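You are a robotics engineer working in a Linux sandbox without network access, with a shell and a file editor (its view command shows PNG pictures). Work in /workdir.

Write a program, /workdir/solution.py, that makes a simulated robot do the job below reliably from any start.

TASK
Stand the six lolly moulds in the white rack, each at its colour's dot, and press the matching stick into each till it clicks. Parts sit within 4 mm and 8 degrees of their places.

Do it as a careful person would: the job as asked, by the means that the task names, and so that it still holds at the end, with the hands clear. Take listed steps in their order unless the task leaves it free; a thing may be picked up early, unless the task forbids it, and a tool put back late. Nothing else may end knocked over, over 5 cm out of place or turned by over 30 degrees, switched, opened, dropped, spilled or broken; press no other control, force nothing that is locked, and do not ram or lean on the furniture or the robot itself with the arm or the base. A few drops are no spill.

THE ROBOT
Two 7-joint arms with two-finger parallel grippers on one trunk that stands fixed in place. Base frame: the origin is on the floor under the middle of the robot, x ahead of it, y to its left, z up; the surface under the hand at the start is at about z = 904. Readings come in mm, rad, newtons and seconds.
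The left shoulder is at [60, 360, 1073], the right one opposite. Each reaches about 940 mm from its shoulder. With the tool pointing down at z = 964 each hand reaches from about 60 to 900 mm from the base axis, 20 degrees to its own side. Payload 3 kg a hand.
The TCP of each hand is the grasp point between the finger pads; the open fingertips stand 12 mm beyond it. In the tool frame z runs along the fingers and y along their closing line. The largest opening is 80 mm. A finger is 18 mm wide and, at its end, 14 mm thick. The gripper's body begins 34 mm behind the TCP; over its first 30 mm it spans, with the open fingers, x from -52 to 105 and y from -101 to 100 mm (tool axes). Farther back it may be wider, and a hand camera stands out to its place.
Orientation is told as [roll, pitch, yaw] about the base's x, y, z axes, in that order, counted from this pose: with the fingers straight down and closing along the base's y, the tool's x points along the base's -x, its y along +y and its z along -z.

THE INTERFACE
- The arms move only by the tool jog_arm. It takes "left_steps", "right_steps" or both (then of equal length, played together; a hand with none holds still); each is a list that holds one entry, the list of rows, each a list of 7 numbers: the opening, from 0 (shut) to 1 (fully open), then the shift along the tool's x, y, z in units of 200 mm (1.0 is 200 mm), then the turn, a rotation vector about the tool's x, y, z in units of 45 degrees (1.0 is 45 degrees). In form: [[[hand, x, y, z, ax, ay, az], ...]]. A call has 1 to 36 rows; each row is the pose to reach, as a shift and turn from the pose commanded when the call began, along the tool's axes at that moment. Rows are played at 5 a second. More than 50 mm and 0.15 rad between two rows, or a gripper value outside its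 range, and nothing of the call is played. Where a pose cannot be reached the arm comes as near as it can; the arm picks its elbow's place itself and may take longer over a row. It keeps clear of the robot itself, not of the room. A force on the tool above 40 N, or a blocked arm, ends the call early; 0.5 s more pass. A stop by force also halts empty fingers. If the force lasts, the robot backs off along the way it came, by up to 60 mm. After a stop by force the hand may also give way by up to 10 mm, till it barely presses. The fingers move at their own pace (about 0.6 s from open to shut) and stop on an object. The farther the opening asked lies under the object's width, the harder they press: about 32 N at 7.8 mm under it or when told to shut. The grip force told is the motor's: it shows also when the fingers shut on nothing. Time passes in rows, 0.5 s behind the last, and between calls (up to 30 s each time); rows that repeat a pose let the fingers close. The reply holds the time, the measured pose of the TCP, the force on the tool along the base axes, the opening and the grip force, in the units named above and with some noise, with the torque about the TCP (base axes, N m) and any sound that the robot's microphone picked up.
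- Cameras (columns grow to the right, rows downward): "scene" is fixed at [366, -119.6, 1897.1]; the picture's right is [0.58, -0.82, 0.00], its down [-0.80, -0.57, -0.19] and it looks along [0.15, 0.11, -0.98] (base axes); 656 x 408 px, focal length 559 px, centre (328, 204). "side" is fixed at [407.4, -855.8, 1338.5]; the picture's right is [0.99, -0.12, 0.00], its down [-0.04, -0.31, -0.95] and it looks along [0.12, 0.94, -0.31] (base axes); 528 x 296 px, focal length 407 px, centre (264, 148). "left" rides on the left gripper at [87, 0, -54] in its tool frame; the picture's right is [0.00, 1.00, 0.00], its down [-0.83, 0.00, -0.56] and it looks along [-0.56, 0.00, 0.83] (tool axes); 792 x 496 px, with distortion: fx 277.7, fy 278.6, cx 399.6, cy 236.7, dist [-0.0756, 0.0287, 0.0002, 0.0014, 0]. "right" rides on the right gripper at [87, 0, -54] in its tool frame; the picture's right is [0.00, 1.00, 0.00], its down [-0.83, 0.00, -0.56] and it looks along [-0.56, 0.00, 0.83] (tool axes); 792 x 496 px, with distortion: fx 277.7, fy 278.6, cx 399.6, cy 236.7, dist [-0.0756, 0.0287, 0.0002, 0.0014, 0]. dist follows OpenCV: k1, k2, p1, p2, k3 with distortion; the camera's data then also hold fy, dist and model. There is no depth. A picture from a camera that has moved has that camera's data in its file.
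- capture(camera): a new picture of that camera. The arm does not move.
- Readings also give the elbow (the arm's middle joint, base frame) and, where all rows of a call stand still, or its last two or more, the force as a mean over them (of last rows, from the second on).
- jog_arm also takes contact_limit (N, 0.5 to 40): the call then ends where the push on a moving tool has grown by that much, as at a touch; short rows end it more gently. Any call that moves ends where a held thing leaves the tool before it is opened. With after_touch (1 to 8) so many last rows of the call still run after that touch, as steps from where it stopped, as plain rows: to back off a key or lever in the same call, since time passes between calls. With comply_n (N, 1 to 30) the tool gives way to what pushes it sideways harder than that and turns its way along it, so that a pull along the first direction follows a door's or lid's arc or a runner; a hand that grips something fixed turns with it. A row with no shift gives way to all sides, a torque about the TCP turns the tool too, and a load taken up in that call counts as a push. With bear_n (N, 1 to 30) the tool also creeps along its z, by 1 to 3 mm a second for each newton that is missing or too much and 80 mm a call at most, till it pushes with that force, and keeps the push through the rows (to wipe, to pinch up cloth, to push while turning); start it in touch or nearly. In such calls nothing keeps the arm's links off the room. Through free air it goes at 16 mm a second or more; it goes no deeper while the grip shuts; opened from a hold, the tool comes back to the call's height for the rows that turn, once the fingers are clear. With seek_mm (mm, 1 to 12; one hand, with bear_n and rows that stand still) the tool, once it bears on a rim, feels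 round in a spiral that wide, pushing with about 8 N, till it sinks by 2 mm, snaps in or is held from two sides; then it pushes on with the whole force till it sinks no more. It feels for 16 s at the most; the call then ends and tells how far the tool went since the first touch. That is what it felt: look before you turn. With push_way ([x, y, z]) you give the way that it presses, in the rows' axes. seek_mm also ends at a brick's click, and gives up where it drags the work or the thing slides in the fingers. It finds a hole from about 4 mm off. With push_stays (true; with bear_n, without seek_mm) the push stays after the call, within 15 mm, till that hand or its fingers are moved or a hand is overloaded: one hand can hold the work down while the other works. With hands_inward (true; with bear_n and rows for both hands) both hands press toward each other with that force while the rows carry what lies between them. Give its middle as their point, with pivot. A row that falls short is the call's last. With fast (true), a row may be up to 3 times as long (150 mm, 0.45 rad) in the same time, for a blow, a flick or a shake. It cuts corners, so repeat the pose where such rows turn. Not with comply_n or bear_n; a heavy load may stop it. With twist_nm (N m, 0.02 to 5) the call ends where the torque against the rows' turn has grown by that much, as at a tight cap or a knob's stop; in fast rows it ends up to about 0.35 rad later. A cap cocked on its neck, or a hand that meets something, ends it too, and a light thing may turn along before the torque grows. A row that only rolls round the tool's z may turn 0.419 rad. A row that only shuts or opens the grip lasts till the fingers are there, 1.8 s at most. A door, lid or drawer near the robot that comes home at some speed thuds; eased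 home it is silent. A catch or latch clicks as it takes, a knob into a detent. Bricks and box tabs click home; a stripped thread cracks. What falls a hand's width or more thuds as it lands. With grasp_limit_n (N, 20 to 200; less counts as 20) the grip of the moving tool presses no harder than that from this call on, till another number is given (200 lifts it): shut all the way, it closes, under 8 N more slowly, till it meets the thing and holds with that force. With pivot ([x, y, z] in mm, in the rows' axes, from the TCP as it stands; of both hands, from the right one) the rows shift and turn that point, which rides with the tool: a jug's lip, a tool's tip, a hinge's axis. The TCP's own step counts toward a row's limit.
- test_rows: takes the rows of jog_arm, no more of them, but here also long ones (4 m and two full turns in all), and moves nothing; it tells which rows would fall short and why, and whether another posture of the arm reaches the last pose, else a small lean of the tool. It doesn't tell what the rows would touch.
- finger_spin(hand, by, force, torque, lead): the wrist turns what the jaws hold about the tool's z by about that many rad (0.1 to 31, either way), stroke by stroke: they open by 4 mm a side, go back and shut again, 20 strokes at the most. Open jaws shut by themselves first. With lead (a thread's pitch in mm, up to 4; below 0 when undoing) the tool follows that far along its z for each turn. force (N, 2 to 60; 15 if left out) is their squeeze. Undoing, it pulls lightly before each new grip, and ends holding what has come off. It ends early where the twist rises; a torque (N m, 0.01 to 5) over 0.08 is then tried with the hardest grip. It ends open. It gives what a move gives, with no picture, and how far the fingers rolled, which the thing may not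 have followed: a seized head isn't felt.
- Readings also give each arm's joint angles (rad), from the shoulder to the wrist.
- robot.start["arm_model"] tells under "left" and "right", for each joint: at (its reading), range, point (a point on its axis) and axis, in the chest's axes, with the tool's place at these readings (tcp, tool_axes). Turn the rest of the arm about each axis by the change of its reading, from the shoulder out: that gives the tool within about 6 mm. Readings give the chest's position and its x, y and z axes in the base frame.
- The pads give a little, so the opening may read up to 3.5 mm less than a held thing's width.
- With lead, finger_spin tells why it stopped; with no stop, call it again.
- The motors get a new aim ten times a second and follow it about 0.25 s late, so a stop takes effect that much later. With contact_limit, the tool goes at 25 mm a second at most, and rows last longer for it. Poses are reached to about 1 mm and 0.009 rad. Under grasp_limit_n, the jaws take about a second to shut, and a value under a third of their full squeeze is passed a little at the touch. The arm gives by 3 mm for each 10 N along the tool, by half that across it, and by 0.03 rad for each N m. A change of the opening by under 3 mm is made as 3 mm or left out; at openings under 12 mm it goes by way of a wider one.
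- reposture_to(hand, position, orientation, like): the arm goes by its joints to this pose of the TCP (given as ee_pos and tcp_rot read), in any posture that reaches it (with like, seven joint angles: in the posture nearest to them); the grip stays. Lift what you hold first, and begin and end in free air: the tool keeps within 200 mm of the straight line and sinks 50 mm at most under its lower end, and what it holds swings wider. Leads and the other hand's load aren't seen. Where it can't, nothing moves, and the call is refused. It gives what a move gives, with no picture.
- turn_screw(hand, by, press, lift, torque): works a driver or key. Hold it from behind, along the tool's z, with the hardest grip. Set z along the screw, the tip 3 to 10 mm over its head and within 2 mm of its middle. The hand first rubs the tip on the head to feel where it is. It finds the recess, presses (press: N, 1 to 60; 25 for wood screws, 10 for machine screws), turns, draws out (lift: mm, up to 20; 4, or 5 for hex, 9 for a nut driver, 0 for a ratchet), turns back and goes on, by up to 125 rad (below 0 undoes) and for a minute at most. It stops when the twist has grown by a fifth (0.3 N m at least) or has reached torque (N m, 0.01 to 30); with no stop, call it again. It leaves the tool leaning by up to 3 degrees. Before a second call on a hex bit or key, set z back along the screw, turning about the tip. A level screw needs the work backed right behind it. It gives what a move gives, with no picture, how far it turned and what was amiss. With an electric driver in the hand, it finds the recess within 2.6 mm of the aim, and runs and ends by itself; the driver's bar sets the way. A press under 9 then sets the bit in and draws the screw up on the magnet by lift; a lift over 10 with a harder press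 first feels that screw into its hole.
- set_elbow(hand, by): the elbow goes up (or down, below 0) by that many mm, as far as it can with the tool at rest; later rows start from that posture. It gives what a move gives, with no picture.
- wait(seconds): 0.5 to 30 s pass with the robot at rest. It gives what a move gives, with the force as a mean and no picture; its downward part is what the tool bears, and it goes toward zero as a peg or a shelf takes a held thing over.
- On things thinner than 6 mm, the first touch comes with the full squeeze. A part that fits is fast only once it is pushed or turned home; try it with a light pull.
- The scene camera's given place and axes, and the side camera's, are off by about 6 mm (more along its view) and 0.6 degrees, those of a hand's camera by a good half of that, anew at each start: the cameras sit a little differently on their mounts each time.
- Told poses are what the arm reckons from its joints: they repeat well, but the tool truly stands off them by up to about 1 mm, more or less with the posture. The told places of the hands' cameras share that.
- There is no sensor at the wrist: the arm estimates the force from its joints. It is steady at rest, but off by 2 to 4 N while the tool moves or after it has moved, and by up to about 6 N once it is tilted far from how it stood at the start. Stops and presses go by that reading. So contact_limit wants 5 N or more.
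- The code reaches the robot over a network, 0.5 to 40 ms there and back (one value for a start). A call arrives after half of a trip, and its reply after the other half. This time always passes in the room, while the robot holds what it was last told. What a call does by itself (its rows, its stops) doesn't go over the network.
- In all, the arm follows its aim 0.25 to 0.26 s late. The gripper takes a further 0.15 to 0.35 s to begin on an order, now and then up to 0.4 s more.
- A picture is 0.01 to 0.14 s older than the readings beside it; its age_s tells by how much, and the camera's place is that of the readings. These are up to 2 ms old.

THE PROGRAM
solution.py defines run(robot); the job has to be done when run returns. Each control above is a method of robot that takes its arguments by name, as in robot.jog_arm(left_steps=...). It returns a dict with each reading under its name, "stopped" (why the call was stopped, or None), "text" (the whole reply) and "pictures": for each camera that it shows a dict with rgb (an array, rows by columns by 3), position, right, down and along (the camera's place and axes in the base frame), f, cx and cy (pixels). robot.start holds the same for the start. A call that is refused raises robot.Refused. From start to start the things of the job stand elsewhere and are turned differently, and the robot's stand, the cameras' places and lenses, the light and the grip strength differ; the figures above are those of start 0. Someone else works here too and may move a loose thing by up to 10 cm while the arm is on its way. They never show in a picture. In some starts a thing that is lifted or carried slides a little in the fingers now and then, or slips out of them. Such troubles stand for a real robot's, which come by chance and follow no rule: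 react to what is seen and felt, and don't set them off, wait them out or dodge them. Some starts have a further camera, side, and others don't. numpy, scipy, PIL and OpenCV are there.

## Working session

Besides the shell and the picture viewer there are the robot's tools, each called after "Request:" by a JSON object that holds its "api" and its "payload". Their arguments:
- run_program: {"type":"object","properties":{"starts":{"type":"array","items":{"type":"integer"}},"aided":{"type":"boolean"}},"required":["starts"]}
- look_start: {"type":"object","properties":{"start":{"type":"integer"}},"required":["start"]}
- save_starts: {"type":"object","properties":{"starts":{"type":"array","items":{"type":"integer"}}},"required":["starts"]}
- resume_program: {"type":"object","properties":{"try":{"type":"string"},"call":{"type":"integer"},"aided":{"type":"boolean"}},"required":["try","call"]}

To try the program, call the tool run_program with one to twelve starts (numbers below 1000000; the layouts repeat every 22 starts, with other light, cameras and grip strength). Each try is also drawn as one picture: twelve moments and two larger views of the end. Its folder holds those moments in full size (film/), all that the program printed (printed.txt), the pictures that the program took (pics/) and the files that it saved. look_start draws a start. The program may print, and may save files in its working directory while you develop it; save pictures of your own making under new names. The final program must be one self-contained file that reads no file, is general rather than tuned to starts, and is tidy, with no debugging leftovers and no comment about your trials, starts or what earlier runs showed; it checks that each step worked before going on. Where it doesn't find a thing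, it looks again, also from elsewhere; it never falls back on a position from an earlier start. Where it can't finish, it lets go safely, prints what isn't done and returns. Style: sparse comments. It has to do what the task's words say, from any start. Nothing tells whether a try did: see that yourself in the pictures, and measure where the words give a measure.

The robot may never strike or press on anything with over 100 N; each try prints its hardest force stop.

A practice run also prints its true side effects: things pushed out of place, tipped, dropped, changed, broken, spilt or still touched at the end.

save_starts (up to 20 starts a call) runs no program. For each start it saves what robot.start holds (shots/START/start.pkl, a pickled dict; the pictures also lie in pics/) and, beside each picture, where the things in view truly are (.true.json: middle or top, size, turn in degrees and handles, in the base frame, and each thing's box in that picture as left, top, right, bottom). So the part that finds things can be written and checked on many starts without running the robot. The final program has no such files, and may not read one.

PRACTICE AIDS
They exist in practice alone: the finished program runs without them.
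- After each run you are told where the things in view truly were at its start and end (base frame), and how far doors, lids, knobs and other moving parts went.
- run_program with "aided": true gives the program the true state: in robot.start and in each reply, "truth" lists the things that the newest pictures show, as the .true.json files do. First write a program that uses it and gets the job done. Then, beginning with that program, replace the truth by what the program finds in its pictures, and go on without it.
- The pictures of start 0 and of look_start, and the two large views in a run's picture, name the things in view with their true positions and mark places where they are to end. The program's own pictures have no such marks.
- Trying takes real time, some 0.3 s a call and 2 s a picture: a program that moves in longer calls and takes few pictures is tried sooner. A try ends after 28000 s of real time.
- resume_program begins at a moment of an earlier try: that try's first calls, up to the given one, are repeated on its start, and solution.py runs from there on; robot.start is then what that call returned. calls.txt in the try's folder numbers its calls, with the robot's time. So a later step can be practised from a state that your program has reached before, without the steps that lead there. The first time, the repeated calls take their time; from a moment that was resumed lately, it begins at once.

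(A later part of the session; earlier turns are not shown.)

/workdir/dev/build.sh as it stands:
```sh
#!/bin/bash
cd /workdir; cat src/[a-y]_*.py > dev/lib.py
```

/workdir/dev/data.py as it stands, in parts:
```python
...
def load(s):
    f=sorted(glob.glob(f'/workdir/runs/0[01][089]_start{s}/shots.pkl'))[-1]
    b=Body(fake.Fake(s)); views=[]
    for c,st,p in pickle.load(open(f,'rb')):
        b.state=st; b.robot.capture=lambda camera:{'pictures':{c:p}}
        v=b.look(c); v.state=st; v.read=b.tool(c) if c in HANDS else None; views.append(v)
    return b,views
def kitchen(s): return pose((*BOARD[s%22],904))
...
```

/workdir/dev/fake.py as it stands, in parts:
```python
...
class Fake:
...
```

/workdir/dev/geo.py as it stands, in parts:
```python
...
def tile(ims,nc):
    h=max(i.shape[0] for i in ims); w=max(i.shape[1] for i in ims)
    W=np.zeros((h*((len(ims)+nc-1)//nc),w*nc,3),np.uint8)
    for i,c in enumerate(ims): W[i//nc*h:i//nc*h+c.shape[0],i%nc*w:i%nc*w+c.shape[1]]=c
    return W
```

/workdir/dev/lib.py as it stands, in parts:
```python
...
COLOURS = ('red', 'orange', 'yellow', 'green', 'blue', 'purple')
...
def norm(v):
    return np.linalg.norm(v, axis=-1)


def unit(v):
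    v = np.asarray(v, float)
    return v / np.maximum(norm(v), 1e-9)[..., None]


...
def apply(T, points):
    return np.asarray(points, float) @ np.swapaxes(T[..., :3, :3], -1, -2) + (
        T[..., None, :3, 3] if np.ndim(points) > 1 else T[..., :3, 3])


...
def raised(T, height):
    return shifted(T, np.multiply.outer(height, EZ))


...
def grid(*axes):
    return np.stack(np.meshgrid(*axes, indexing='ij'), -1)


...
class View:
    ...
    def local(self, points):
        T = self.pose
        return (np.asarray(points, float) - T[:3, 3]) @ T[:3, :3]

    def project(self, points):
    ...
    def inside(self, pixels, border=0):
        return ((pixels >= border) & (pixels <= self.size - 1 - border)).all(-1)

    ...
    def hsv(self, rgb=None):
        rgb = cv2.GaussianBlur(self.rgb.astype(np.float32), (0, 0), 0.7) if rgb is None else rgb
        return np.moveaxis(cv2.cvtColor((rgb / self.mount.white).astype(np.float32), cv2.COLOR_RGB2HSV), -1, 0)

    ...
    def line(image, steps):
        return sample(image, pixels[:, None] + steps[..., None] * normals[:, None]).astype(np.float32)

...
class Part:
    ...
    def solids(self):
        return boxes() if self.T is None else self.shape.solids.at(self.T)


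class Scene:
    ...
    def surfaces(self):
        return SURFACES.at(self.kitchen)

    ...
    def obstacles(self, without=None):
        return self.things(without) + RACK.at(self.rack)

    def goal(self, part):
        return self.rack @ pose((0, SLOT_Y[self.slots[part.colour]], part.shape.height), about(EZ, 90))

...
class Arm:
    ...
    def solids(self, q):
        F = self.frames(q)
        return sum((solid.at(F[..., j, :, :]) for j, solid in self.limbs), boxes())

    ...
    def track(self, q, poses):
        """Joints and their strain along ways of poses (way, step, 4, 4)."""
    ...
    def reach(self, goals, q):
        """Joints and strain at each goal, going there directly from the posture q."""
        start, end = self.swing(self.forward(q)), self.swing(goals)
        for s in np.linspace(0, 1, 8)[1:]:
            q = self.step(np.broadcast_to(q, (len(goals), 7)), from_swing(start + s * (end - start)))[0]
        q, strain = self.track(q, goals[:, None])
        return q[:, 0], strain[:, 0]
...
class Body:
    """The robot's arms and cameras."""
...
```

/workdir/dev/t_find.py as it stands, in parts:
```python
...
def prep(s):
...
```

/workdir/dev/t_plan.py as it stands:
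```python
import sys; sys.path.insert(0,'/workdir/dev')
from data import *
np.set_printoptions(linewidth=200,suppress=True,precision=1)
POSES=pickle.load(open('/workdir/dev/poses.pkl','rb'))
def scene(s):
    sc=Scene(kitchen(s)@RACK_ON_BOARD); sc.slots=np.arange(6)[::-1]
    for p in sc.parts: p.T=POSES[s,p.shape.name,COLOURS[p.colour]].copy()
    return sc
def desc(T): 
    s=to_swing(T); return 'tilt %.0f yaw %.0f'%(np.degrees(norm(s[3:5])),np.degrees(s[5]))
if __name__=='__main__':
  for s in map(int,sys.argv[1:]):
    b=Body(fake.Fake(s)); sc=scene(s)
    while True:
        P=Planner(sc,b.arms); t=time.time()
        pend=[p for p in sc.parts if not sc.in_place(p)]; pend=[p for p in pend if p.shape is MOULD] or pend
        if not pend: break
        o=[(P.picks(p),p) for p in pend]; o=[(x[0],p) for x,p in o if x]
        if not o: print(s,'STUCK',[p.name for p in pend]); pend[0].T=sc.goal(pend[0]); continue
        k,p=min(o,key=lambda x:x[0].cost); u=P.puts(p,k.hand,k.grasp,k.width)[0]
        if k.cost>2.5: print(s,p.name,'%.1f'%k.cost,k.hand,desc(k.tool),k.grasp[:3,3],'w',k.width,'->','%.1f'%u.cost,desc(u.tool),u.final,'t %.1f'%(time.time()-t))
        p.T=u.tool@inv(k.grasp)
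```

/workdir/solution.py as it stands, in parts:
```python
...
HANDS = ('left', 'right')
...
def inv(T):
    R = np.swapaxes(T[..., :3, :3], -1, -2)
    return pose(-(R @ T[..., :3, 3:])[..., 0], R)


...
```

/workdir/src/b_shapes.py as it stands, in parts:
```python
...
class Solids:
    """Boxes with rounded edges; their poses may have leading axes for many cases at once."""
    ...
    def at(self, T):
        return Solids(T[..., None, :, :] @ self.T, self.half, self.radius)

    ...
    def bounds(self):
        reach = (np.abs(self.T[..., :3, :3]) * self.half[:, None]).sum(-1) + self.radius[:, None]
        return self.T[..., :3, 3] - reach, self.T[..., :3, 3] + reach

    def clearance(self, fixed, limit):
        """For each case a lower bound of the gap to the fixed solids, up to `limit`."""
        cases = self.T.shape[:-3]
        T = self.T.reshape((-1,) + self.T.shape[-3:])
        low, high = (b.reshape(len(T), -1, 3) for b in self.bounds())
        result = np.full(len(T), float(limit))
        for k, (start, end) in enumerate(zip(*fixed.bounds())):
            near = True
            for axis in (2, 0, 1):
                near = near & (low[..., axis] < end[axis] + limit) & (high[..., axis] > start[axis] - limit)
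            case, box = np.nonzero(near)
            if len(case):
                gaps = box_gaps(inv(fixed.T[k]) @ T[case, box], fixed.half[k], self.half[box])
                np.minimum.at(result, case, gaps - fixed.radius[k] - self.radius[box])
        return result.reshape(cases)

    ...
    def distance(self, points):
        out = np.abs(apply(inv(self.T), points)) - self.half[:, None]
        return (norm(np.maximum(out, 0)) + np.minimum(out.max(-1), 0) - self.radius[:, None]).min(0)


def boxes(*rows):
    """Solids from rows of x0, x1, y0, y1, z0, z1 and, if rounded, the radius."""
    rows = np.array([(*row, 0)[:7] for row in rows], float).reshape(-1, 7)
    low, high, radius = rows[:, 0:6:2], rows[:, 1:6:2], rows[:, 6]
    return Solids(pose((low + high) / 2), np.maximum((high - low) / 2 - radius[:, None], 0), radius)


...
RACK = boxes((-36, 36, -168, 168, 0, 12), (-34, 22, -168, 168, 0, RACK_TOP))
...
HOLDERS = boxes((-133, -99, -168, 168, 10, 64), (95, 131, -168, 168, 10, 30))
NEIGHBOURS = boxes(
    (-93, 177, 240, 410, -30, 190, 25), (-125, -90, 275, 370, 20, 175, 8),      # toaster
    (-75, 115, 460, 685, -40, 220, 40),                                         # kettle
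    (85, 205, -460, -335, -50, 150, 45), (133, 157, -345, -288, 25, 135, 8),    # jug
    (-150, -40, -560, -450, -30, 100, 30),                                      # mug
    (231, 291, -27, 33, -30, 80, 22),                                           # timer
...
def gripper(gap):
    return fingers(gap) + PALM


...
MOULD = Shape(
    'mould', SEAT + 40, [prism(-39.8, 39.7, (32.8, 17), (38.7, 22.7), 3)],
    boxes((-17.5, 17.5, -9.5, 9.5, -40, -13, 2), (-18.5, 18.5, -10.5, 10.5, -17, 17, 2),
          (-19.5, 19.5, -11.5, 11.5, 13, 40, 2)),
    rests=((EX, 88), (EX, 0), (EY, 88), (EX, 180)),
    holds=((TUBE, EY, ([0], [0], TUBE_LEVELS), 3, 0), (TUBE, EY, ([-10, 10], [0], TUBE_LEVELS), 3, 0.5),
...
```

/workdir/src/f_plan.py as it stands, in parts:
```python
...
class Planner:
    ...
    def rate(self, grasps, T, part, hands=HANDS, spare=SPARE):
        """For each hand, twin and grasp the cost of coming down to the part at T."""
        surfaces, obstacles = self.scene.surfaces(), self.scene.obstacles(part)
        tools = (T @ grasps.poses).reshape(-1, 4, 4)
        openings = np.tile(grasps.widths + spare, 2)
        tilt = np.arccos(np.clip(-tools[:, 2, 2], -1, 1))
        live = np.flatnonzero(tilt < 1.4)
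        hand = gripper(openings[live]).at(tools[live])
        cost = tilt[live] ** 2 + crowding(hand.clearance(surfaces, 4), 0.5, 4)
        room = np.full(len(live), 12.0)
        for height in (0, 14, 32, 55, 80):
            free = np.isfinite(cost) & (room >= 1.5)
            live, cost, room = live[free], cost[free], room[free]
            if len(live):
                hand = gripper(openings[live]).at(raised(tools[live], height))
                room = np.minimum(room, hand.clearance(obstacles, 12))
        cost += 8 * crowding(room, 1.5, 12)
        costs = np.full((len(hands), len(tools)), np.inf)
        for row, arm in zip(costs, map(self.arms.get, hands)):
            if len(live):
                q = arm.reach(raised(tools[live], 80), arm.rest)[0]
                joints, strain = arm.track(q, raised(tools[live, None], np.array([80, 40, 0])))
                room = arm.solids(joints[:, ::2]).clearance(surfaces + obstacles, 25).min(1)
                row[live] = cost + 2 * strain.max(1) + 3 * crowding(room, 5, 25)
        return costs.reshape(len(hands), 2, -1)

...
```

```bash
cd /workdir; python3 - <<'E'
s=open('src/b_shapes.py').read()
s=s.replace("low, high = (b.reshape(len(T), -1, 3) for b in self.bounds())","low, high = (b.reshape(-1, len(self.half), 3) for b in self.bounds())")
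open('src/b_shapes.py','w').write(s)
s=open('src/f_plan.py').read()
s=s.replace('''            if len(live):
                hand = gripper(openings[live]).at(raised(tools[live], height))
                room = np.minimum(room, hand.clearance(obstacles, 12))
''','''            room = np.minimum(room, gripper(openings[live]).at(raised(tools[live], height)).clearance(obstacles, 12))
''')
open('src/f_plan.py','w').write(s)
E
bash dev/build.sh; export OMP_NUM_THREADS=1; timeout 550 python3 dev/t_plan.py 0 1 2 3 4 5 > /tmp/f1.txt 2>&1 &  timeout 550 python3 dev/t_plan.py 7 9 12 16 19 20 > /tmp/f2.txt 2>&1; wait; cat /tmp/f1.txt /tmp/f2.txt
```

```text
0 red mould 2.6 right tilt 15 yaw 90 [-10.   0.  30.] w 23.0 -> 0.2 tilt 15 yaw 90 True t 1.8
0 green mould 3.3 right tilt 0 yaw 0 [ 0.  0. 30.] w 39.0 -> 3.0 tilt 0 yaw 90 False t 3.8
0 yellow mould 8.5 left tilt 14 yaw -166 [  0.   7. -28.] w 39.0 -> 7.9 tilt 17 yaw -0 False t 2.1
0 yellow mould 4.6 left tilt 43 yaw -0 [ 0.  7. 30.] w 39.0 -> 3.6 tilt 45 yaw -90 False t 2.1
0 red stick 17.7 right tilt 13 yaw 15 [ 0.  20.5  5.3] w 3.9 -> 10.1 tilt 12 yaw 20 False t 1.3
0 red stick 7.1 right tilt 27 yaw 110 [ 0.  7. 22.] w 18.0 -> 6.2 tilt 75 yaw 180 True t 1.2
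0 STUCK ['orange stick']
1 red mould 3.2 right tilt 15 yaw 90 [-10.   0.  30.] w 23.0 -> 0.3 tilt 15 yaw 90 True t 0.1
1 green mould 3.3 right tilt 0 yaw 0 [ 0.  0. 30.] w 39.0 -> 3.0 tilt 0 yaw 90 False t 2.1
1 STUCK ['orange mould', 'yellow mould']
1 STUCK ['yellow mould']
1 STUCK ['orange stick']
2 red mould 2.6 right tilt 15 yaw 90 [-10.   0.  30.] w 23.0 -> 0.2 tilt 15 yaw 90 True t 0.1
2 STUCK ['orange mould', 'green mould']
2 green mould 3.3 right tilt 0 yaw 0 [ 0.  0. 30.] w 39.0 -> 3.0 tilt 0 yaw 90 False t 2.0
2 green stick 9.4 right tilt 12 yaw -4 [ 0.  20.5  5.3] w 3.9 -> 6.3 tilt 12 yaw 60 False t 2.1
2 green stick 3.3 right tilt 27 yaw -30 [ 0.  7. 34.] w 18.0 -> 1.8 tilt 75 yaw 180 True t 0.9
2 orange stick 14.4 right tilt 14 yaw 56 [ 0.  20.5  5.3] w 3.9 -> 6.3 tilt 12 yaw 60 False t 1.3
2 orange stick 3.3 right tilt 27 yaw -30 [ 0.  7. 34.] w 18.0 -> 1.8 tilt 75 yaw 180 True t 0.1
2 STUCK ['red stick']
3 red mould 6.2 left tilt 15 yaw -90 [-10.   0.  30.] w 23.0 -> 3.3 tilt 15 yaw 0 False t 2.1
3 green mould 3.4 right tilt 0 yaw 0 [ 0.  0. 21.] w 39.0 -> 3.0 tilt 0 yaw 90 False t 2.1
3 orange stick 3.9 right tilt 27 yaw 42 [ 0.  7. 27.] w 18.0 -> 2.4 tilt 75 yaw 180 True t 0.1
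4 green mould 3.4 right tilt 0 yaw 0 [ 0.  0. 21.] w 39.0 -> 3.0 tilt 0 yaw 90 False t 5.5
4 yellow mould 9.9 left tilt 14 yaw -162 [  0.   7. -28.] w 39.0 -> 7.9 tilt 17 yaw -0 False t 3.8
4 yellow mould 4.6 left tilt 43 yaw -0 [ 0.  7. 30.] w 39.0 -> 3.6 tilt 45 yaw -90 False t 3.7
4 orange mould 13.1 right tilt 15 yaw -66 [  0.   7. -28.] w 39.0 -> 7.8 tilt 13 yaw 90 False t 2.1
4 orange mould 4.6 right tilt 43 yaw 90 [ 0.  7. 30.] w 39.0 -> 3.6 tilt 45 yaw 112 False t 2.1
4 orange stick 3.8 right tilt 26 yaw 24 [ 0.  7. 27.] w 18.0 -> 2.4 tilt 75 yaw 180 True t 0.1
4 STUCK ['red stick']
5 STUCK ['red mould', 'orange mould', 'yellow mould', 'green mould', 'purple mould']
5 green mould 3.5 right tilt 0 yaw 0 [ 0. -7. 21.] w 39.0 -> 3.0 tilt 0 yaw 90 False t 2.1
5 STUCK ['orange mould', 'yellow mould', 'purple mould']
5 STUCK ['yellow mould', 'purple mould']
5 STUCK ['purple mould']
5 red stick 16.8 right tilt 13 yaw -2 [ 0.  20.5  5.3] w 3.9 -> 10.1 tilt 12 yaw -40 False t 1.3
5 red stick 7.1 left tilt 27 yaw -130 [ 0.  7. 22.] w 18.0 -> 6.2 tilt 75 yaw 180 True t 1.2
5 STUCK ['orange stick']
7 red mould 3.2 left tilt 45 yaw 90 [ 0.  0. 30.] w 23.0 -> 1.1 tilt 45 yaw -90 True t 1.8
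7 STUCK ['orange mould', 'yellow mould', 'green mould']
7 green mould 3.3 right tilt 0 yaw 0 [ 0.  0. 30.] w 39.0 -> 3.0 tilt 0 yaw 90 False t 3.8
7 STUCK ['yellow mould']
7 red stick 7.8 left tilt 27 yaw 177 [ 0.  7. 22.] w 18.0 -> 6.2 tilt 75 yaw 180 True t 2.1
7 yellow stick 8.3 right tilt 12 yaw 143 [ 0.  20.5  5.3] w 3.9 -> 5.8 tilt 12 yaw 60 False t 1.4
7 yellow stick 2.8 right tilt 27 yaw -30 [ 0.  7. 27.] w 18.0 -> 1.7 tilt 75 yaw 180 True t 0.1
7 STUCK ['orange stick', 'green stick']
7 STUCK ['green stick']
9 red mould 3.7 left tilt 15 yaw -180 [ 0. -7. 30.] w 39.0 -> 4.6 tilt 15 yaw 180 True t 1.7
9 STUCK ['orange mould']
9 yellow stick 3.1 left tilt 27 yaw 10 [ 0.  7. 27.] w 18.0 -> 1.7 tilt 75 yaw 180 True t 1.8
9 red stick 15.3 right tilt 12 yaw -13 [ 0.  20.5  5.3] w 3.9 -> 10.1 tilt 12 yaw 60 False t 2.0
9 red stick 7.1 right tilt 27 yaw 150 [ 0.  7. 22.] w 18.0 -> 6.2 tilt 75 yaw 180 True t 1.9
9 STUCK ['orange stick', 'green stick']
9 STUCK ['green stick']
12 STUCK ['orange mould']
12 STUCK ['orange stick', 'yellow stick']
12 STUCK ['yellow stick']
16 purple mould 8.5 left tilt 15 yaw -176 [  0.   7. -28.] w 39.0 -> 7.9 tilt 17 yaw -0 False t 2.2
16 purple mould 4.6 left tilt 43 yaw -0 [ 0.  7. 30.] w 39.0 -> 3.6 tilt 45 yaw -90 False t 2.1
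16 STUCK ['orange mould', 'yellow mould', 'green mould']
16 green mould 3.4 right tilt 0 yaw 0 [ 0.  0. 21.] w 39.0 -> 3.0 tilt 0 yaw 90 False t 2.0
16 STUCK ['yellow mould']
16 orange stick 3.1 right tilt 27 yaw -31 [ 0.  7. 27.] w 18.0 -> 1.7 tilt 75 yaw 180 True t 1.0
16 yellow stick 3.1 right tilt 7 yaw 107 [ 0.  7. 34.] w 18.0 -> 1.8 tilt 75 yaw 180 True t 0.9
16 red stick 14.7 right tilt 12 yaw 13 [ 0.  20.5  5.3] w 3.9 -> 10.1 tilt 12 yaw 20 False t 1.3
16 red stick 7.1 right tilt 27 yaw 110 [ 0.  7. 22.] w 18.0 -> 6.2 tilt 75 yaw 180 True t 1.3
16 STUCK ['blue stick']
19 STUCK ['orange mould', 'yellow mould']
19 STUCK ['yellow mould']
19 yellow stick 8.9 right tilt 23 yaw 88 [ 0.  20.5  5.3] w 3.9 -> 6.3 tilt 12 yaw 20 False t 1.3
19 yellow stick 3.3 left tilt 27 yaw -70 [ 0.  7. 34.] w 18.0 -> 1.8 tilt 75 yaw 180 True t 0.1
19 STUCK ['green stick']
20 red mould 3.4 right tilt 0 yaw 0 [ 0. -7. 21.] w 39.0 -> 4.5 tilt 0 yaw -0 True t 1.6
20 STUCK ['orange mould']
20 blue stick 3.7 left tilt 26 yaw 138 [ 0.  7. 27.] w 18.0 -> 2.4 tilt 75 yaw 180 True t 0.9
20 STUCK ['yellow stick', 'purple stick']
20 STUCK ['purple stick']
```

```bash
cd /workdir; cat > dev/t_why.py <<'E'
import sys; sys.path.insert(0,'/workdir/dev')
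from t_plan import *
NN='toast lever kettle jug jughandle mug timer teapot teahandle packet wall cupb shelf shelf2'.split()
def why(b,sc,p,n=3):
    G=p.shape.grasps; tools=(p.T@G.poses).reshape(-1,4,4); op=np.tile(G.widths+SPARE,2)
    tilt=np.degrees(np.arccos(np.clip(-tools[:,2,2],-1,1))); L=np.flatnonzero(tilt<80)
    low=gripper(op[L]).at(tools[L]).clearance(sc.surfaces(),9); L=L[low>-2]; low=low[low>-2]
    N=NEIGHBOURS.at(sc.kitchen); H=HOLDERS.at(sc.kitchen)
    obs={NN[i]:Solids(N.T[i:i+1],N.half[i:i+1],N.radius[i:i+1]) for i in range(len(NN))}
    obs.update({n:Solids(H.T[i:i+1],H.half[i:i+1],H.radius[i:i+1]) for i,n in enumerate(('sholder','mholder'))}); obs['rack']=RACK.at(sc.rack)
    obs.update({q.name:q.solids() for q in sc.parts if q is not p})
    hand=gripper(op[L,None]).at(raised(tools[L,None],np.array([0,14,32,55,80])))
    R=np.array([hand.clearance(o,12).min(1) for o in obs.values()]); names=list(obs)
    arm=[]
    for h in HANDS:
        a=b.arms[h]; q=a.reach(raised(tools[L],80),a.rest)[0]; j,st=a.track(q,raised(tools[L,None],np.array([80,40,0])))
        arm.append(np.c_[st.max(1),a.solids(j[:,::2]).clearance(sc.surfaces()+sc.obstacles(p),25).min(1)])
    arm=np.array(arm); ok=(np.isfinite(arm[...,0])&(arm[...,1]>-10)).any(0)
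    score=np.minimum(R.min(0),low*3)
    print(p.name,np.round(p.T[:3,3]-sc.kitchen[:3,3]),'axis',p.T[:3,2].round(2))
    for sel in (ok,~ok):
      for i in [i for i in np.argsort(-score) if sel[i]][:n if sel is ok else 1]:
        o=np.argsort(R[:,i])[:2]; k=L[i]%G.poses.shape[1]
        print('    ',desc(tools[L[i]]),G.poses[0,k,:3,3],G.widths[k],'low %.1f'%low[i],*['%s %.0f'%(names[j],R[j,i]) for j in o],'arm',arm[:,i].ravel())
if __name__=='__main__':
  for a in sys.argv[1:]:
    s,kind,col=a.split(','); s=int(s); b=Body(fake.Fake(s)); sc=scene(s); p=[q for q in sc.parts if q.name==col+' '+kind][0]
    for q in sc.parts:
        rel=apply(inv(sc.kitchen),q.T[:3,3])
        if q is not p and (q.shape is MOULD and (kind=='stick' or q.T[2,2]>.99) or kind=='stick' and q.T[2,2]>.99): q.T=sc.goal(q)
    print(s,end=' '); why(b,sc,p)
E
python3 dev/t_why.py 1,mould,orange 1,mould,yellow 2,mould,orange 5,mould,orange 5,mould,yellow 5,mould,purple 7,mould,yellow 16,mould,yellow 19,mould,yellow 12,mould,orange
```

```text
1 orange mould [ 120. -241.   10.] axis [-0. -1.  0.]
     tilt 17 yaw -91 [ 0.  7. 30.] 39.0 low 0.4 packet -5 teapot -0 arm [  inf -91.1   0.8  25. ]
     tilt 3 yaw -91 [ 0.  7. 21.] 39.0 low 0.4 packet -7 jughandle -3 arm [   inf -106.5    0.1   25. ]
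     tilt 3 yaw -91 [ 0.  7. 30.] 39.0 low 0.4 jughandle -8 packet -7 arm [  inf -99.8   0.1  25. ]
     tilt 17 yaw -91 [  0.   7. -12.] 39.0 low 0.5 teapot -33 mholder -1 arm [  inf -81.7   inf  25. ]
1 yellow mould [180. 209.  10.] axis [0.7 0.7 0. ]
     tilt 31 yaw -132 [  0.  -7. -12.] 39.0 low 0.9 toast -27 mholder -3 arm [  0.  -22.7   1.5  -3.7]
     tilt 31 yaw -132 [  0.  -7. -28.] 39.0 low 0.6 toast -15 mholder -3 arm [  0.  -16.4   inf   0.4]
2 orange mould [ 113. -135.   50.] axis [0. 0. 1.]
     tilt 30 yaw -180 [ 0. -7. 30.] 39.0 low 9.0 toast 12 lever 12 arm [ 0.1 25.   0.  25. ]
     tilt 15 yaw -180 [ 0. -7. 30.] 39.0 low 9.0 toast 12 lever 12 arm [inf 25.  0. 25.]
     tilt 30 yaw -180 [ 0.  7. 30.] 39.0 low 9.0 toast 12 lever 12 arm [ 0.3 25.   0.  25. ]
     tilt 30 yaw 0 [ 0.  7. 21.] 39.0 low 9.0 teapot 4 shelf2 5 arm [  inf -51.    inf -37.5]
5 orange mould [ 141. -242.   18.] axis [ 0.1 -1.  -0. ]
     tilt 15 yaw -85 [-10.   0.  21.] 23.0 low 9.0 teapot -19 packet -16 arm [   inf -115.8    0.    25. ]
     tilt 3 yaw -84 [-10.   0.   5.] 23.0 low 9.0 teapot -21 packet -12 arm [   inf -119.6    0.1   25. ]
     tilt 15 yaw -85 [ 0.  0. 21.] 23.0 low 2.4 teapot -21 packet -16 arm [   inf -113.7    0.    25. ]
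     tilt 30 yaw -84 [ 0.  0. 21.] 23.0 low 1.4 jughandle -45 packet -36 arm [ inf 25.   inf -4.1]
5 yellow mould [178. 223.  10.] axis [0.5 0.9 0. ]
     tilt 32 yaw -120 [  0.  -7. -28.] 39.0 low -1.1 toast -3 mholder -3 arm [  inf -35.3   inf  -5.7]
5 purple mould [207.  85.  18.] axis [ 1. -0.  0.]
     tilt 31 yaw 178 [ 10.   0. -12.] 23.0 low 9.0 mholder 9 toast 12 arm [  inf -64.8   0.7   0.9]
     tilt 31 yaw 178 [ 10.   0. -28.] 23.0 low 9.0 mholder 8 toast 12 arm [  inf -24.2   0.1   4.8]
     tilt 31 yaw -2 [-10.   0. -28.] 23.0 low 2.7 mholder 2 toast 12 arm [  inf -68.1   0.1   4.8]
     tilt 1 yaw 178 [  0.   0. -28.] 23.0 low 4.9 toast 12 lever 12 arm [  inf -66.9   inf   1.1]
7 yellow mould [ 77. 206.  44.] axis [-0.   0.4  0.9]
     tilt 77 yaw -126 [ 0. -7. 21.] 39.0 low 9.0 toast -34 rack -28 arm [  0.   -4.2   inf -99. ]
     tilt 63 yaw -130 [ 0. -7.  5.] 39.0 low 9.0 toast -34 rack -33 arm [  0.   -9.3   inf -50.8]
     tilt 77 yaw -126 [ 0.  0. 21.] 39.0 low 9.0 toast -38 red mould -23 arm [   0.    -5.8    inf -104.7]
     tilt 69 yaw -67 [10.  0. 21.] 23.0 low 9.0 mholder 2 toast 3 arm [  inf -69.7   inf -64.9]
16 yellow mould [109. 208.  43.] axis [-0.   0.5  0.9]
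     tilt 48 yaw -90 [10.  0. 30.] 23.0 low 9.0 toast -1 red mould 1 arm [ 0. 25. inf 25.]
     tilt 48 yaw -90 [10.  0. 21.] 23.0 low 9.0 red mould -8 toast -3 arm [ 0.  25.   inf 19.4]
     tilt 48 yaw -90 [ 0.  0. 30.] 23.0 low 9.0 toast -11 red mould 3 arm [ 0. 25. inf 25.]
     tilt 33 yaw 89 [-10.   0.  21.] 23.0 low 9.0 red mould 8 toast 12 arm [  inf  25.    inf -20.4]
19 yellow mould [121. 213.  39.] axis [0.  0.4 0.9]
     tilt 65 yaw -96 [ 0. -7.  5.] 39.0 low 8.4 red mould -16 rack -14 arm [  inf -51.3   0.9  -0.3]
     tilt 25 yaw 83 [ 0.  7. 21.] 39.0 low 9.0 toast -58 lever 12 arm [  0.6  -5.4   inf -61.7]
     tilt 25 yaw -97 [ 0.  0. 21.] 39.0 low 9.0 toast -58 lever 12 arm [   0.5   -4.9    inf -109.7]
     tilt 35 yaw 83 [ 0.  7. 21.] 39.0 low 9.0 toast 5 mholder 8 arm [  inf -50.8   inf -77.3]
12 orange mould [ 129. -239.   18.] axis [ 0.1 -1.   0. ]
     tilt 17 yaw -87 [-10.   0.  30.] 23.0 low 9.0 packet -13 jughandle -12 arm [  inf -96.2   0.4  25. ]
     tilt 5 yaw -86 [-10.   0.  21.] 23.0 low 9.0 packet -14 jughandle -13 arm [  inf -95.8   0.   25. ]
     tilt 14 yaw -85 [-10.   0.   5.] 23.0 low 9.0 jughandle -14 packet -14 arm [   inf -123.9    0.    25. ]
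     tilt 32 yaw -87 [-10.   0.  30.] 23.0 low 1.3 teapot -23 mholder -19 arm [inf 25. inf 25.]
```

```bash
cd /workdir; python3 dev/t_why.py 0,stick,orange 1,stick,orange 2,stick,red 5,stick,orange 7,stick,green 9,stick,orange 9,stick,green 12,stick,yellow 16,stick,blue 20,stick,purple
```

```text
0 orange stick [-69. 165.  25.] axis [ 0.  -1.  -0.2]
     tilt 13 yaw 1 [ 0.  20.5  5.3] 3.9 low 9.0 toast -7 red mould 10 arm [ 0. 25.  0. 25.]
     tilt 13 yaw -179 [ 0.  20.5  5.3] 3.9 low 9.0 red mould -10 toast -7 arm [ 0. 25.  0. 25.]
     tilt 28 yaw -89 [ 0.  7. 27.] 18.0 low 0.7 red mould -24 orange mould -20 arm [ 0. 25. inf 25.]
     tilt 32 yaw -89 [ 0.  7. 34.] 18.0 low -1.0 toast -32 sholder -22 arm [  0. -35.  inf -35.]
1 orange stick [-112.  216.   23.] axis [-0.9 -0.3 -0.3]
     tilt 20 yaw 111 [28.   0.   5.3] 3.9 low 9.0 toast -17 lever 12 arm [ 0.5 25.   0.  25. ]
     tilt 20 yaw -69 [28.   0.   5.3] 3.9 low 9.0 toast -17 lever 12 arm [ 0. 25. inf 25.]
     tilt 76 yaw 95 [28.   0.   5.3] 3.9 low 4.1 lever -58 toast -44 arm [ 0.  10.3  0.  25. ]
2 red stick [-75. -81.  25.] axis [-0.1  1.  -0.2]
     tilt 13 yaw 6 [ 0.  20.5  5.3] 3.9 low 9.0 sholder -9 toast 12 arm [ 0. 25.  0. 25.]
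     tilt 13 yaw -174 [ 0.  20.5  5.3] 3.9 low 9.0 green mould -9 sholder -9 arm [ 0. 25.  0. 25.]
     tilt 3 yaw 96 [ 0.  7. 27.] 18.0 low -0.9 sholder -22 green mould -22 arm [inf 25.  0. 25.]
5 orange stick [-183.  217.   15.] axis [ 0.8  0.6 -0.2]
     tilt 3 yaw 38 [ 0.  7. 27.] 18.0 low 3.4 sholder -15 lever 7 arm [ 0. 25.  0. 25.]
     tilt 3 yaw 38 [ 0.  7. 34.] 18.0 low 1.9 sholder -16 lever 0 arm [ 0.  22.8  0.  25. ]
     tilt 12 yaw 38 [ 0.  7. 22.] 18.0 low 3.3 lever -17 sholder -15 arm [ 0.  -3.6  0.  -0.8]
     tilt 27 yaw -142 [ 0. -4. 27.] 18.0 low -1.9 lever -55 toast -46 arm [  0.  -40.    0.  -40.1]
7 green stick [-69.  78.  25.] axis [-0.1 -1.  -0.2]
     tilt 13 yaw -8 [ 0.  20.5  5.3] 3.9 low 9.0 sholder -7 orange mould 11 arm [ 0. 25.  0. 25.]
     tilt 13 yaw 172 [ 0.  20.5  5.3] 3.9 low 9.0 yellow mould -12 sholder -7 arm [ 0. 25.  0. 25.]
     tilt 17 yaw -98 [ 0.  7. 27.] 18.0 low -1.1 orange mould -21 yellow mould -18 arm [ 0. 25. inf 25.]
9 orange stick [-79. 184.  25.] axis [ 0.8 -0.6 -0.2]
     tilt 11 yaw -36 [ 0.  7. 27.] 18.0 low 1.9 toast -13 sholder -12 arm [ 0. 25.  0. 25.]
     tilt 11 yaw -36 [ 0.  4. 27.] 18.0 low -1.1 sholder -15 toast -14 arm [ 0. 25.  0. 25.]
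     tilt 11 yaw 144 [ 0. -7. 34.] 18.0 low 0.5 red mould -15 sholder -12 arm [ 0.5 25.   0.  25. ]
9 green stick [-278.  140.   23.] axis [ 0.6 -0.7 -0.4]
     tilt 21 yaw 128 [ 5.  0. 23.] 12.0 low 5.1 toast 12 lever 12 arm [ 0.2 25.   0.  25. ]
     tilt 6 yaw 128 [ 5.  0. 28.] 12.0 low 4.9 toast 12 lever 12 arm [ 0.2 25.   0.  25. ]
     tilt 21 yaw -142 [28.   0.   5.3] 3.9 low 9.0 toast 12 lever 12 arm [ 0.  25.   0.2 25. ]
     tilt 76 yaw 54 [28.   0.   5.3] 3.9 low 3.0 sholder -40 lever 0 arm [  0.  -65.4   inf -21.8]
12 yellow stick [-106. -217.   23.] axis [ 0.  -1.   0.1]
     tilt 9 yaw 92 [ 5.  0. 28.] 12.0 low 1.7 toast 12 lever 12 arm [ inf -7.5  0.  25. ]
     tilt 9 yaw 92 [ 5.  0. 23.] 12.0 low 1.7 toast 12 lever 12 arm [inf 25.  0. 25.]
     tilt 9 yaw -178 [28.   0.   5.3] 3.9 low 9.0 sholder 5 toast 12 arm [inf 25.  0. 25.]
16 blue stick [-69.   2.  25.] axis [ 0.2 -0.9 -0.2]
     tilt 13 yaw 13 [ 0.  20.5  5.3] 3.9 low 9.0 rack -4 green stick 4 arm [ 0. 25.  0. 25.]
     tilt 13 yaw -167 [ 0.  20.5  5.3] 3.9 low 9.0 green stick -11 green mould -7 arm [ 0. 25.  0. 25.]
     tilt 18 yaw 102 [ 0. -7. 34.] 18.0 low -1.0 green mould -20 yellow mould -20 arm [inf 25.  0. 25.]
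20 purple stick [-64.   1.  25.] axis [-0.2 -1.  -0.2]
     tilt 12 yaw -13 [ 0.  20.5  5.3] 3.9 low 9.0 sholder -9 green stick 7 arm [ 0. 25.  0. 25.]
     tilt 12 yaw 167 [ 0.  20.5  5.3] 3.9 low 9.0 green stick -12 sholder -9 arm [ 0. 25.  0. 25.]
     tilt 12 yaw 77 [ 0. -4. 27.] 18.0 low -1.6 blue mould -19 green mould -19 arm [inf 25.  0. 25.]
```

```bash
cd /workdir; cat > dev/t_neigh.py <<'E'
import sys; sys.path.insert(0,'/workdir/dev')
from t_find import *
def crop(s,i,P,mm,size=520):
    b,V,R,K,S=prep(s); v=V[i]; P=apply(K,P); c=v.project(P); rr=mm*v.focal[0]/norm(v.local(P)); k=size/2/rr
    M=np.array([[k,0,-(c[0]-rr)*k],[0,k,-(c[1]-rr)*k]])
    im=cv2.warpAffine(np.ascontiguousarray(v.rgb[...,::-1]),M,(size,size),flags=cv2.INTER_CUBIC)
    im=(255*(im/255)**.7).astype(np.uint8)
    N=NEIGHBOURS.at(K)
    for T,h,r in zip(N.T,N.half,N.radius):
        if h.max()>300: continue
        c8=np.array(list(itertools.product((-1,1),repeat=3)))*h
        Q=apply(T,(c8[:,None]+unit(np.random.default_rng(0).normal(size=(300,3)))*r).reshape(-1,3))
        if (v.local(Q)[:,2]<10).any(): continue
        L=v.local(Q); hull=cv2.convexHull((L[:,:2]/L[:,2:]).astype(np.float32),returnPoints=False)[:,0]; H=Q[np.r_[hull,hull[0]]]
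        H=np.concatenate([a+(b_-a)*np.linspace(0,1,8)[:,None] for a,b_ in zip(H,H[1:])])
        cv2.polylines(im,[np.round(v.project(H)@M[:,:2].T+M[:,2]).astype(np.int32)],True,(0,255,0),1)
    return im
if __name__=='__main__':
    P=eval(sys.argv[1]); ims=[crop(s,i,P,float(sys.argv[2])) for s,i in eval(sys.argv[3])]
    cv2.imwrite('v/a.png',tile(ims,3))
E
python3 - <<'E'
import sys; sys.path.insert(0,'dev')
from data import *
import collections
A=collections.defaultdict(list)
for s in range(22):
    for f in glob.glob(f'shots/{s}/pics/*.true.json'):
        for t in json.load(open(f))['things']:
            if t['name'].split()[0] not in COLOURS: A[t['name']].append((*(np.array(t['centre'])-kitchen(s)[:3,3]),*t['size'],t['yaw']))
for k,v in A.items(): print(k,len(v),np.median(v,0),np.ptp(v,0).max())
E
python3 dev/t_neigh.py "(190,-260,70)" 230 "[(2,4),(2,5),(2,6),(2,7),(2,8),(2,1)]"
```

```text
Traceback (most recent call last):
  File "<stdin>", line 8, in <module>
KeyError: 'size'
```

View /workdir/v/a.png

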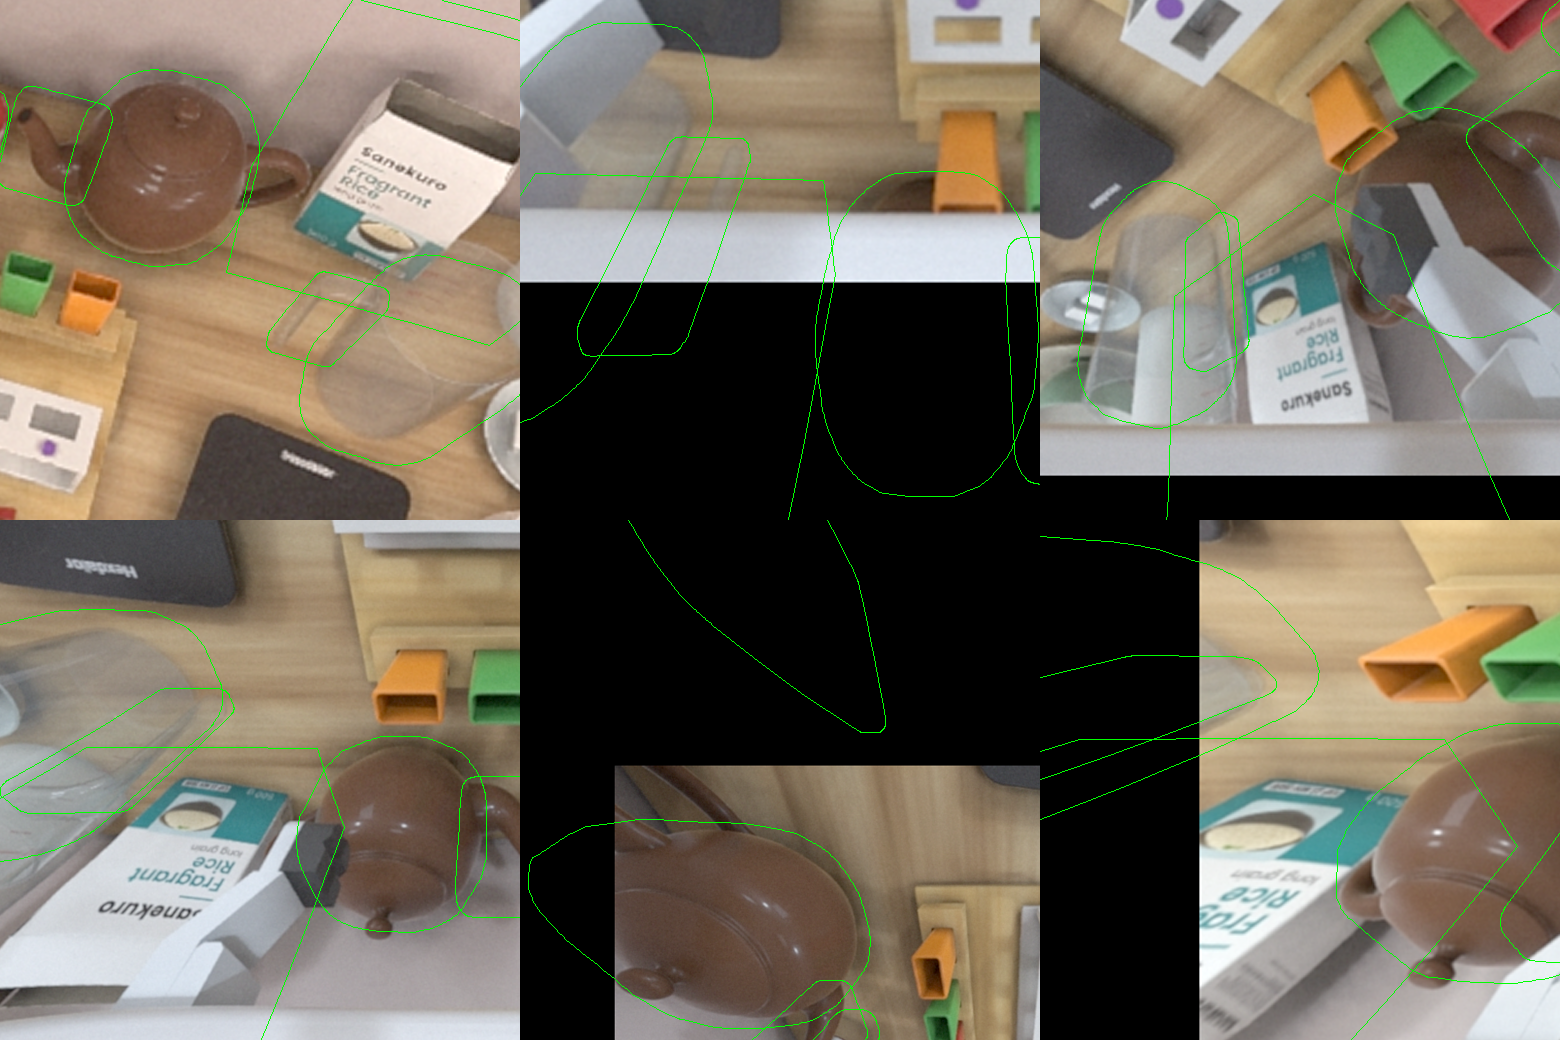

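```bash
cd /workdir; python3 - <<'E'
import sys; sys.path.insert(0,'dev')
from data import *
import collections
A=collections.defaultdict(list)
for s in range(22):
    for f in glob.glob(f'shots/{s}/pics/*.true.json'):
        for t in json.load(open(f))['things']:
            if t['name'].split()[0] not in COLOURS and 'size' in t: A[t['name']].append((*(np.array(t['centre'])-kitchen(s)[:3,3]),*t['size'],t['yaw']))
for k,v in A.items(): print(k,len(v),np.median(v,0),np.ptp(v,0).max())
E
cat > dev/t_carve.py <<'E'
import sys; sys.path.insert(0,'/workdir/dev')
from t_find import *
X,Y,Z=np.arange(-150,330,4.),np.r_[np.arange(-480,60,4.),np.arange(200,440,4.)],np.arange(4,232,4.)
P=grid(X,Y,Z); M=((P[...,0]>60)&(P[...,1]<100))|((P[...,0]<210)&(P[...,1]>100)); Q=P[M]
free=np.zeros(len(Q)); seen=np.zeros(len(Q))
for s in (0,2,3,6,8,10,11,14,15,17,18,21):
    b,V,R,K,S=prep(s); W=apply(K,Q)
    for v in V:
        h,sa,va=v.hsv(); wood=((h>29)&(h<38)&(sa>.3)&(sa<.55)&(va>60)).astype(np.uint8)
        hm=np.zeros_like(wood); H=HOLDERS.at(K)+boxes((-140,140,-185,185,0,10)).at(K)
        for T,hf in zip(H.T[:2],H.half[:2]):
            c=apply(T,grid(*[np.linspace(-1,1,n) for n in (2,12,2)]).reshape(-1,3)*(hf+2)); c=c[v.local(c)[:,2]>10]
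            if len(c)>2: cv2.fillConvexPoly(hm,cv2.convexHull(np.clip(v.project(c),-3e3,3e3).astype(np.int32)),1)
        wood=cv2.erode(wood*(1-hm),np.ones((2,2)))
        px=v.project(W); ok=v.inside(px)&(v.local(W)[:,2]>20); c,l=np.round(px[ok]).astype(int).T
        free[ok]+=wood[l,c]; seen[ok]+=1
O=np.zeros(M.shape); O[M]=free; pickle.dump((X,Y,Z,O,M),open('/tmp/carve.pkl','wb'))
E
python3 dev/t_carve.py; cat > dev/t_carve2.py <<'E'
import sys; sys.path.insert(0,'/workdir/dev')
from data import *
X,Y,Z,O,M=pickle.load(open('/tmp/carve.pkl','rb')); ims=[]
for z in (12,32,52,72,92,112,132,172):
    k=list(Z).index(z); sl=np.clip(1-O[:,:,k]/6,0,1)*M[:,:,k]
    D=NEIGHBOURS.distance(grid(X,Y,[z]).reshape(-1,3)).reshape(sl.shape)
    im=np.stack([sl*200,sl*200,sl*200],-1); im[(D<0)&(D>-4.1)]*=(0.3,1,0.3); im[(D<0)&(D>-4.1),1]+=55
    im=cv2.resize(im[::-1,::-1].astype(np.uint8),None,fx=4,fy=4,interpolation=cv2.INTER_NEAREST)
    for x in range(-100,330,50): r=int((X[-1]-x)+2); cv2.line(im,(0,r),(im.shape[1],r),(0,0,120)); cv2.putText(im,str(x),(0,r),0,.4,(0,255,255))
    for y in list(range(-450,60,50))+[250,300,350,400]: c=int((len(Y)-.5-np.interp(y,Y,np.arange(len(Y))))*4); cv2.line(im,(c,0),(c,im.shape[0]),(0,0,120)); cv2.putText(im,str(y),(c-15,290),0,.35,(0,255,255))
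    cv2.putText(im,'z=%d'%z,(500,400),0,.8,(255,255,255)); ims.append(im)
cv2.imwrite('v/a.png',tile(ims[:6],2) if len(sys.argv)<2 else tile(ims[2:],2))
E
python3 dev/t_carve2.py
```

```text
measuring jug 16 [ 145. -375.   72.  173.  120.  145.   90.] 0.0
kitchen scale 36 [ -40. -335.    9.  170.  220.   18.  -96.] 0.0
toaster 52 [ 42. 325.  95. 170. 270. 190. -90.] 0.0
mug 8 [ -95. -505.   47.  116.   78.   95. -110.] 0.0
kettle 4 [ 20. 572. 114. 219. 156. 196. -90.] 0.0
```

View /workdir/v/a.png

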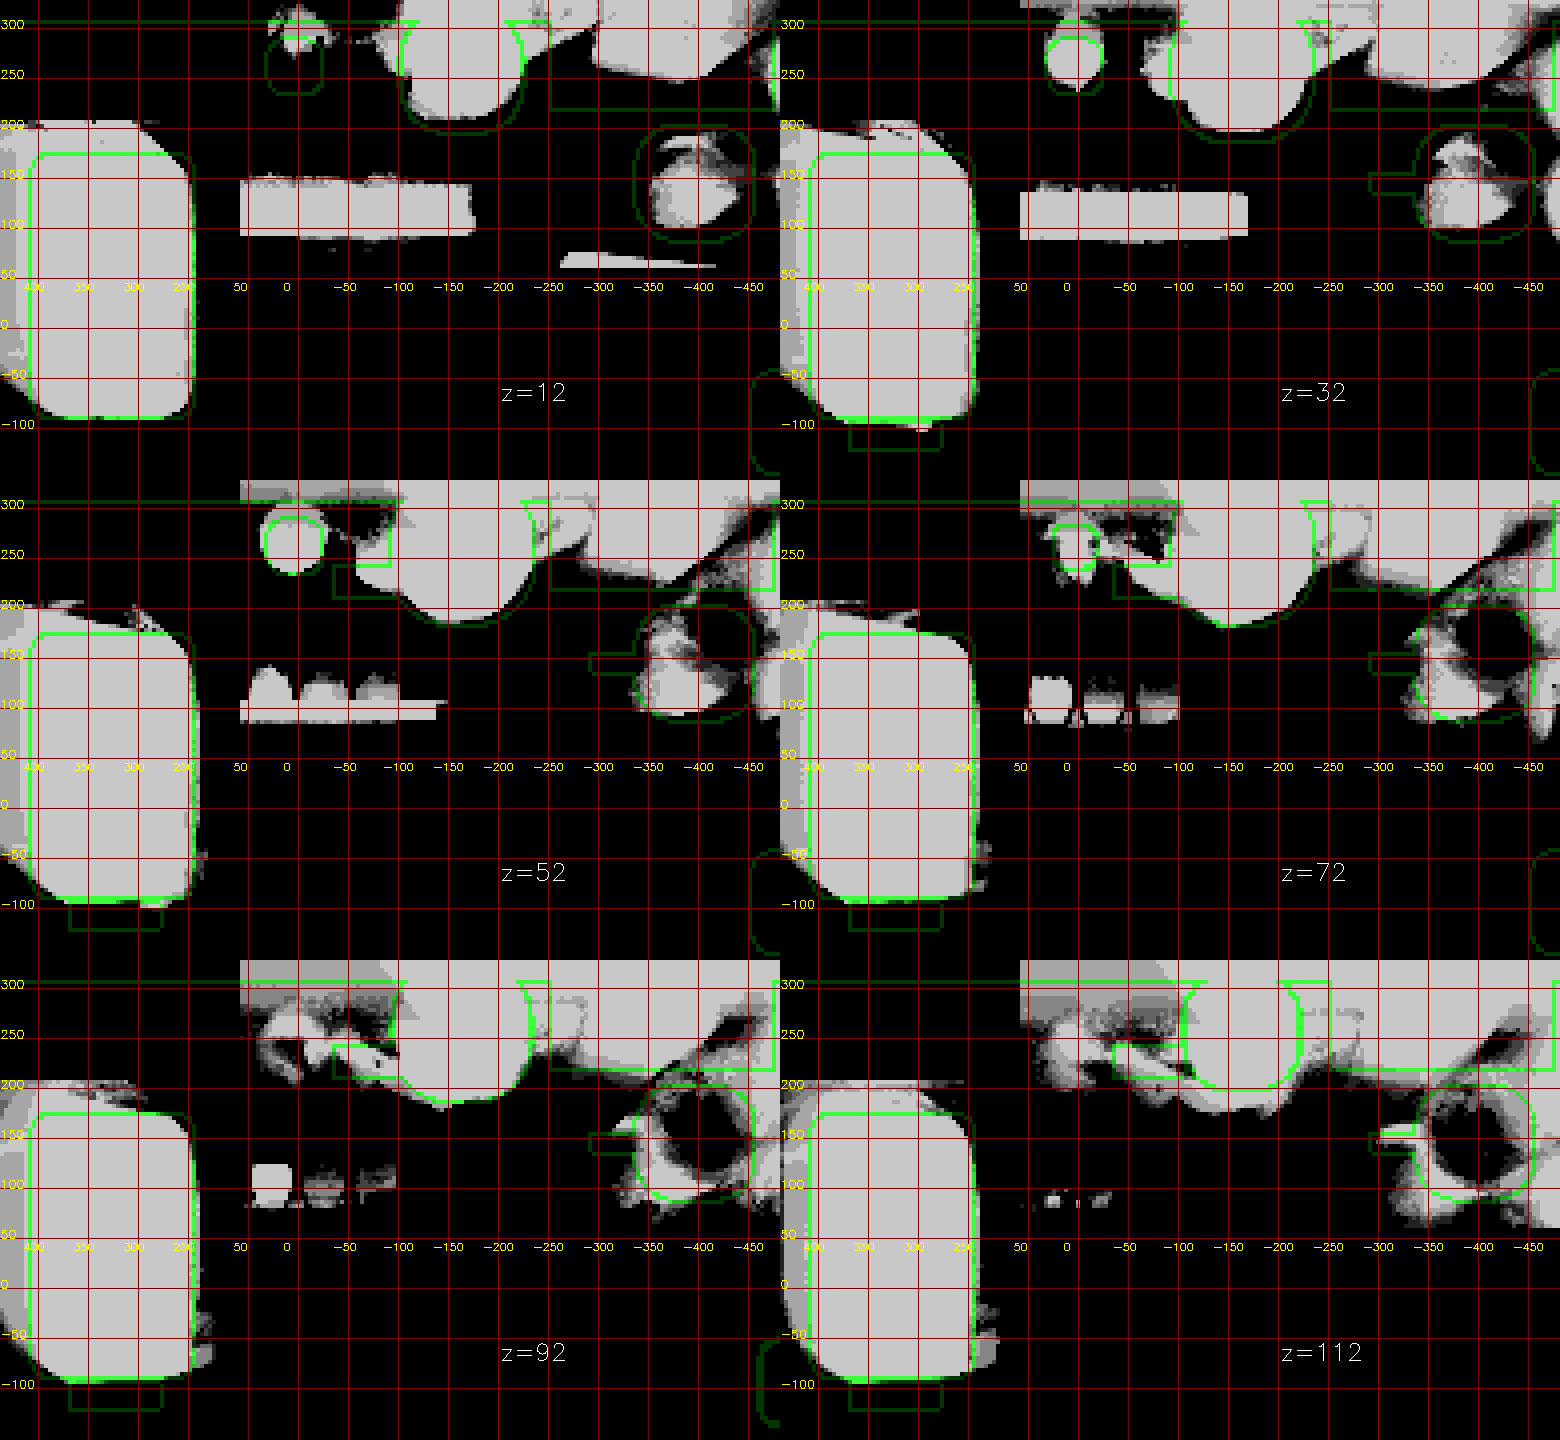

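```bash
cd /workdir; python3 dev/t_neigh.py "(-70,310,100)" 170 "[(2,3),(2,2),(2,5)]"
```

```text
(no output)
```

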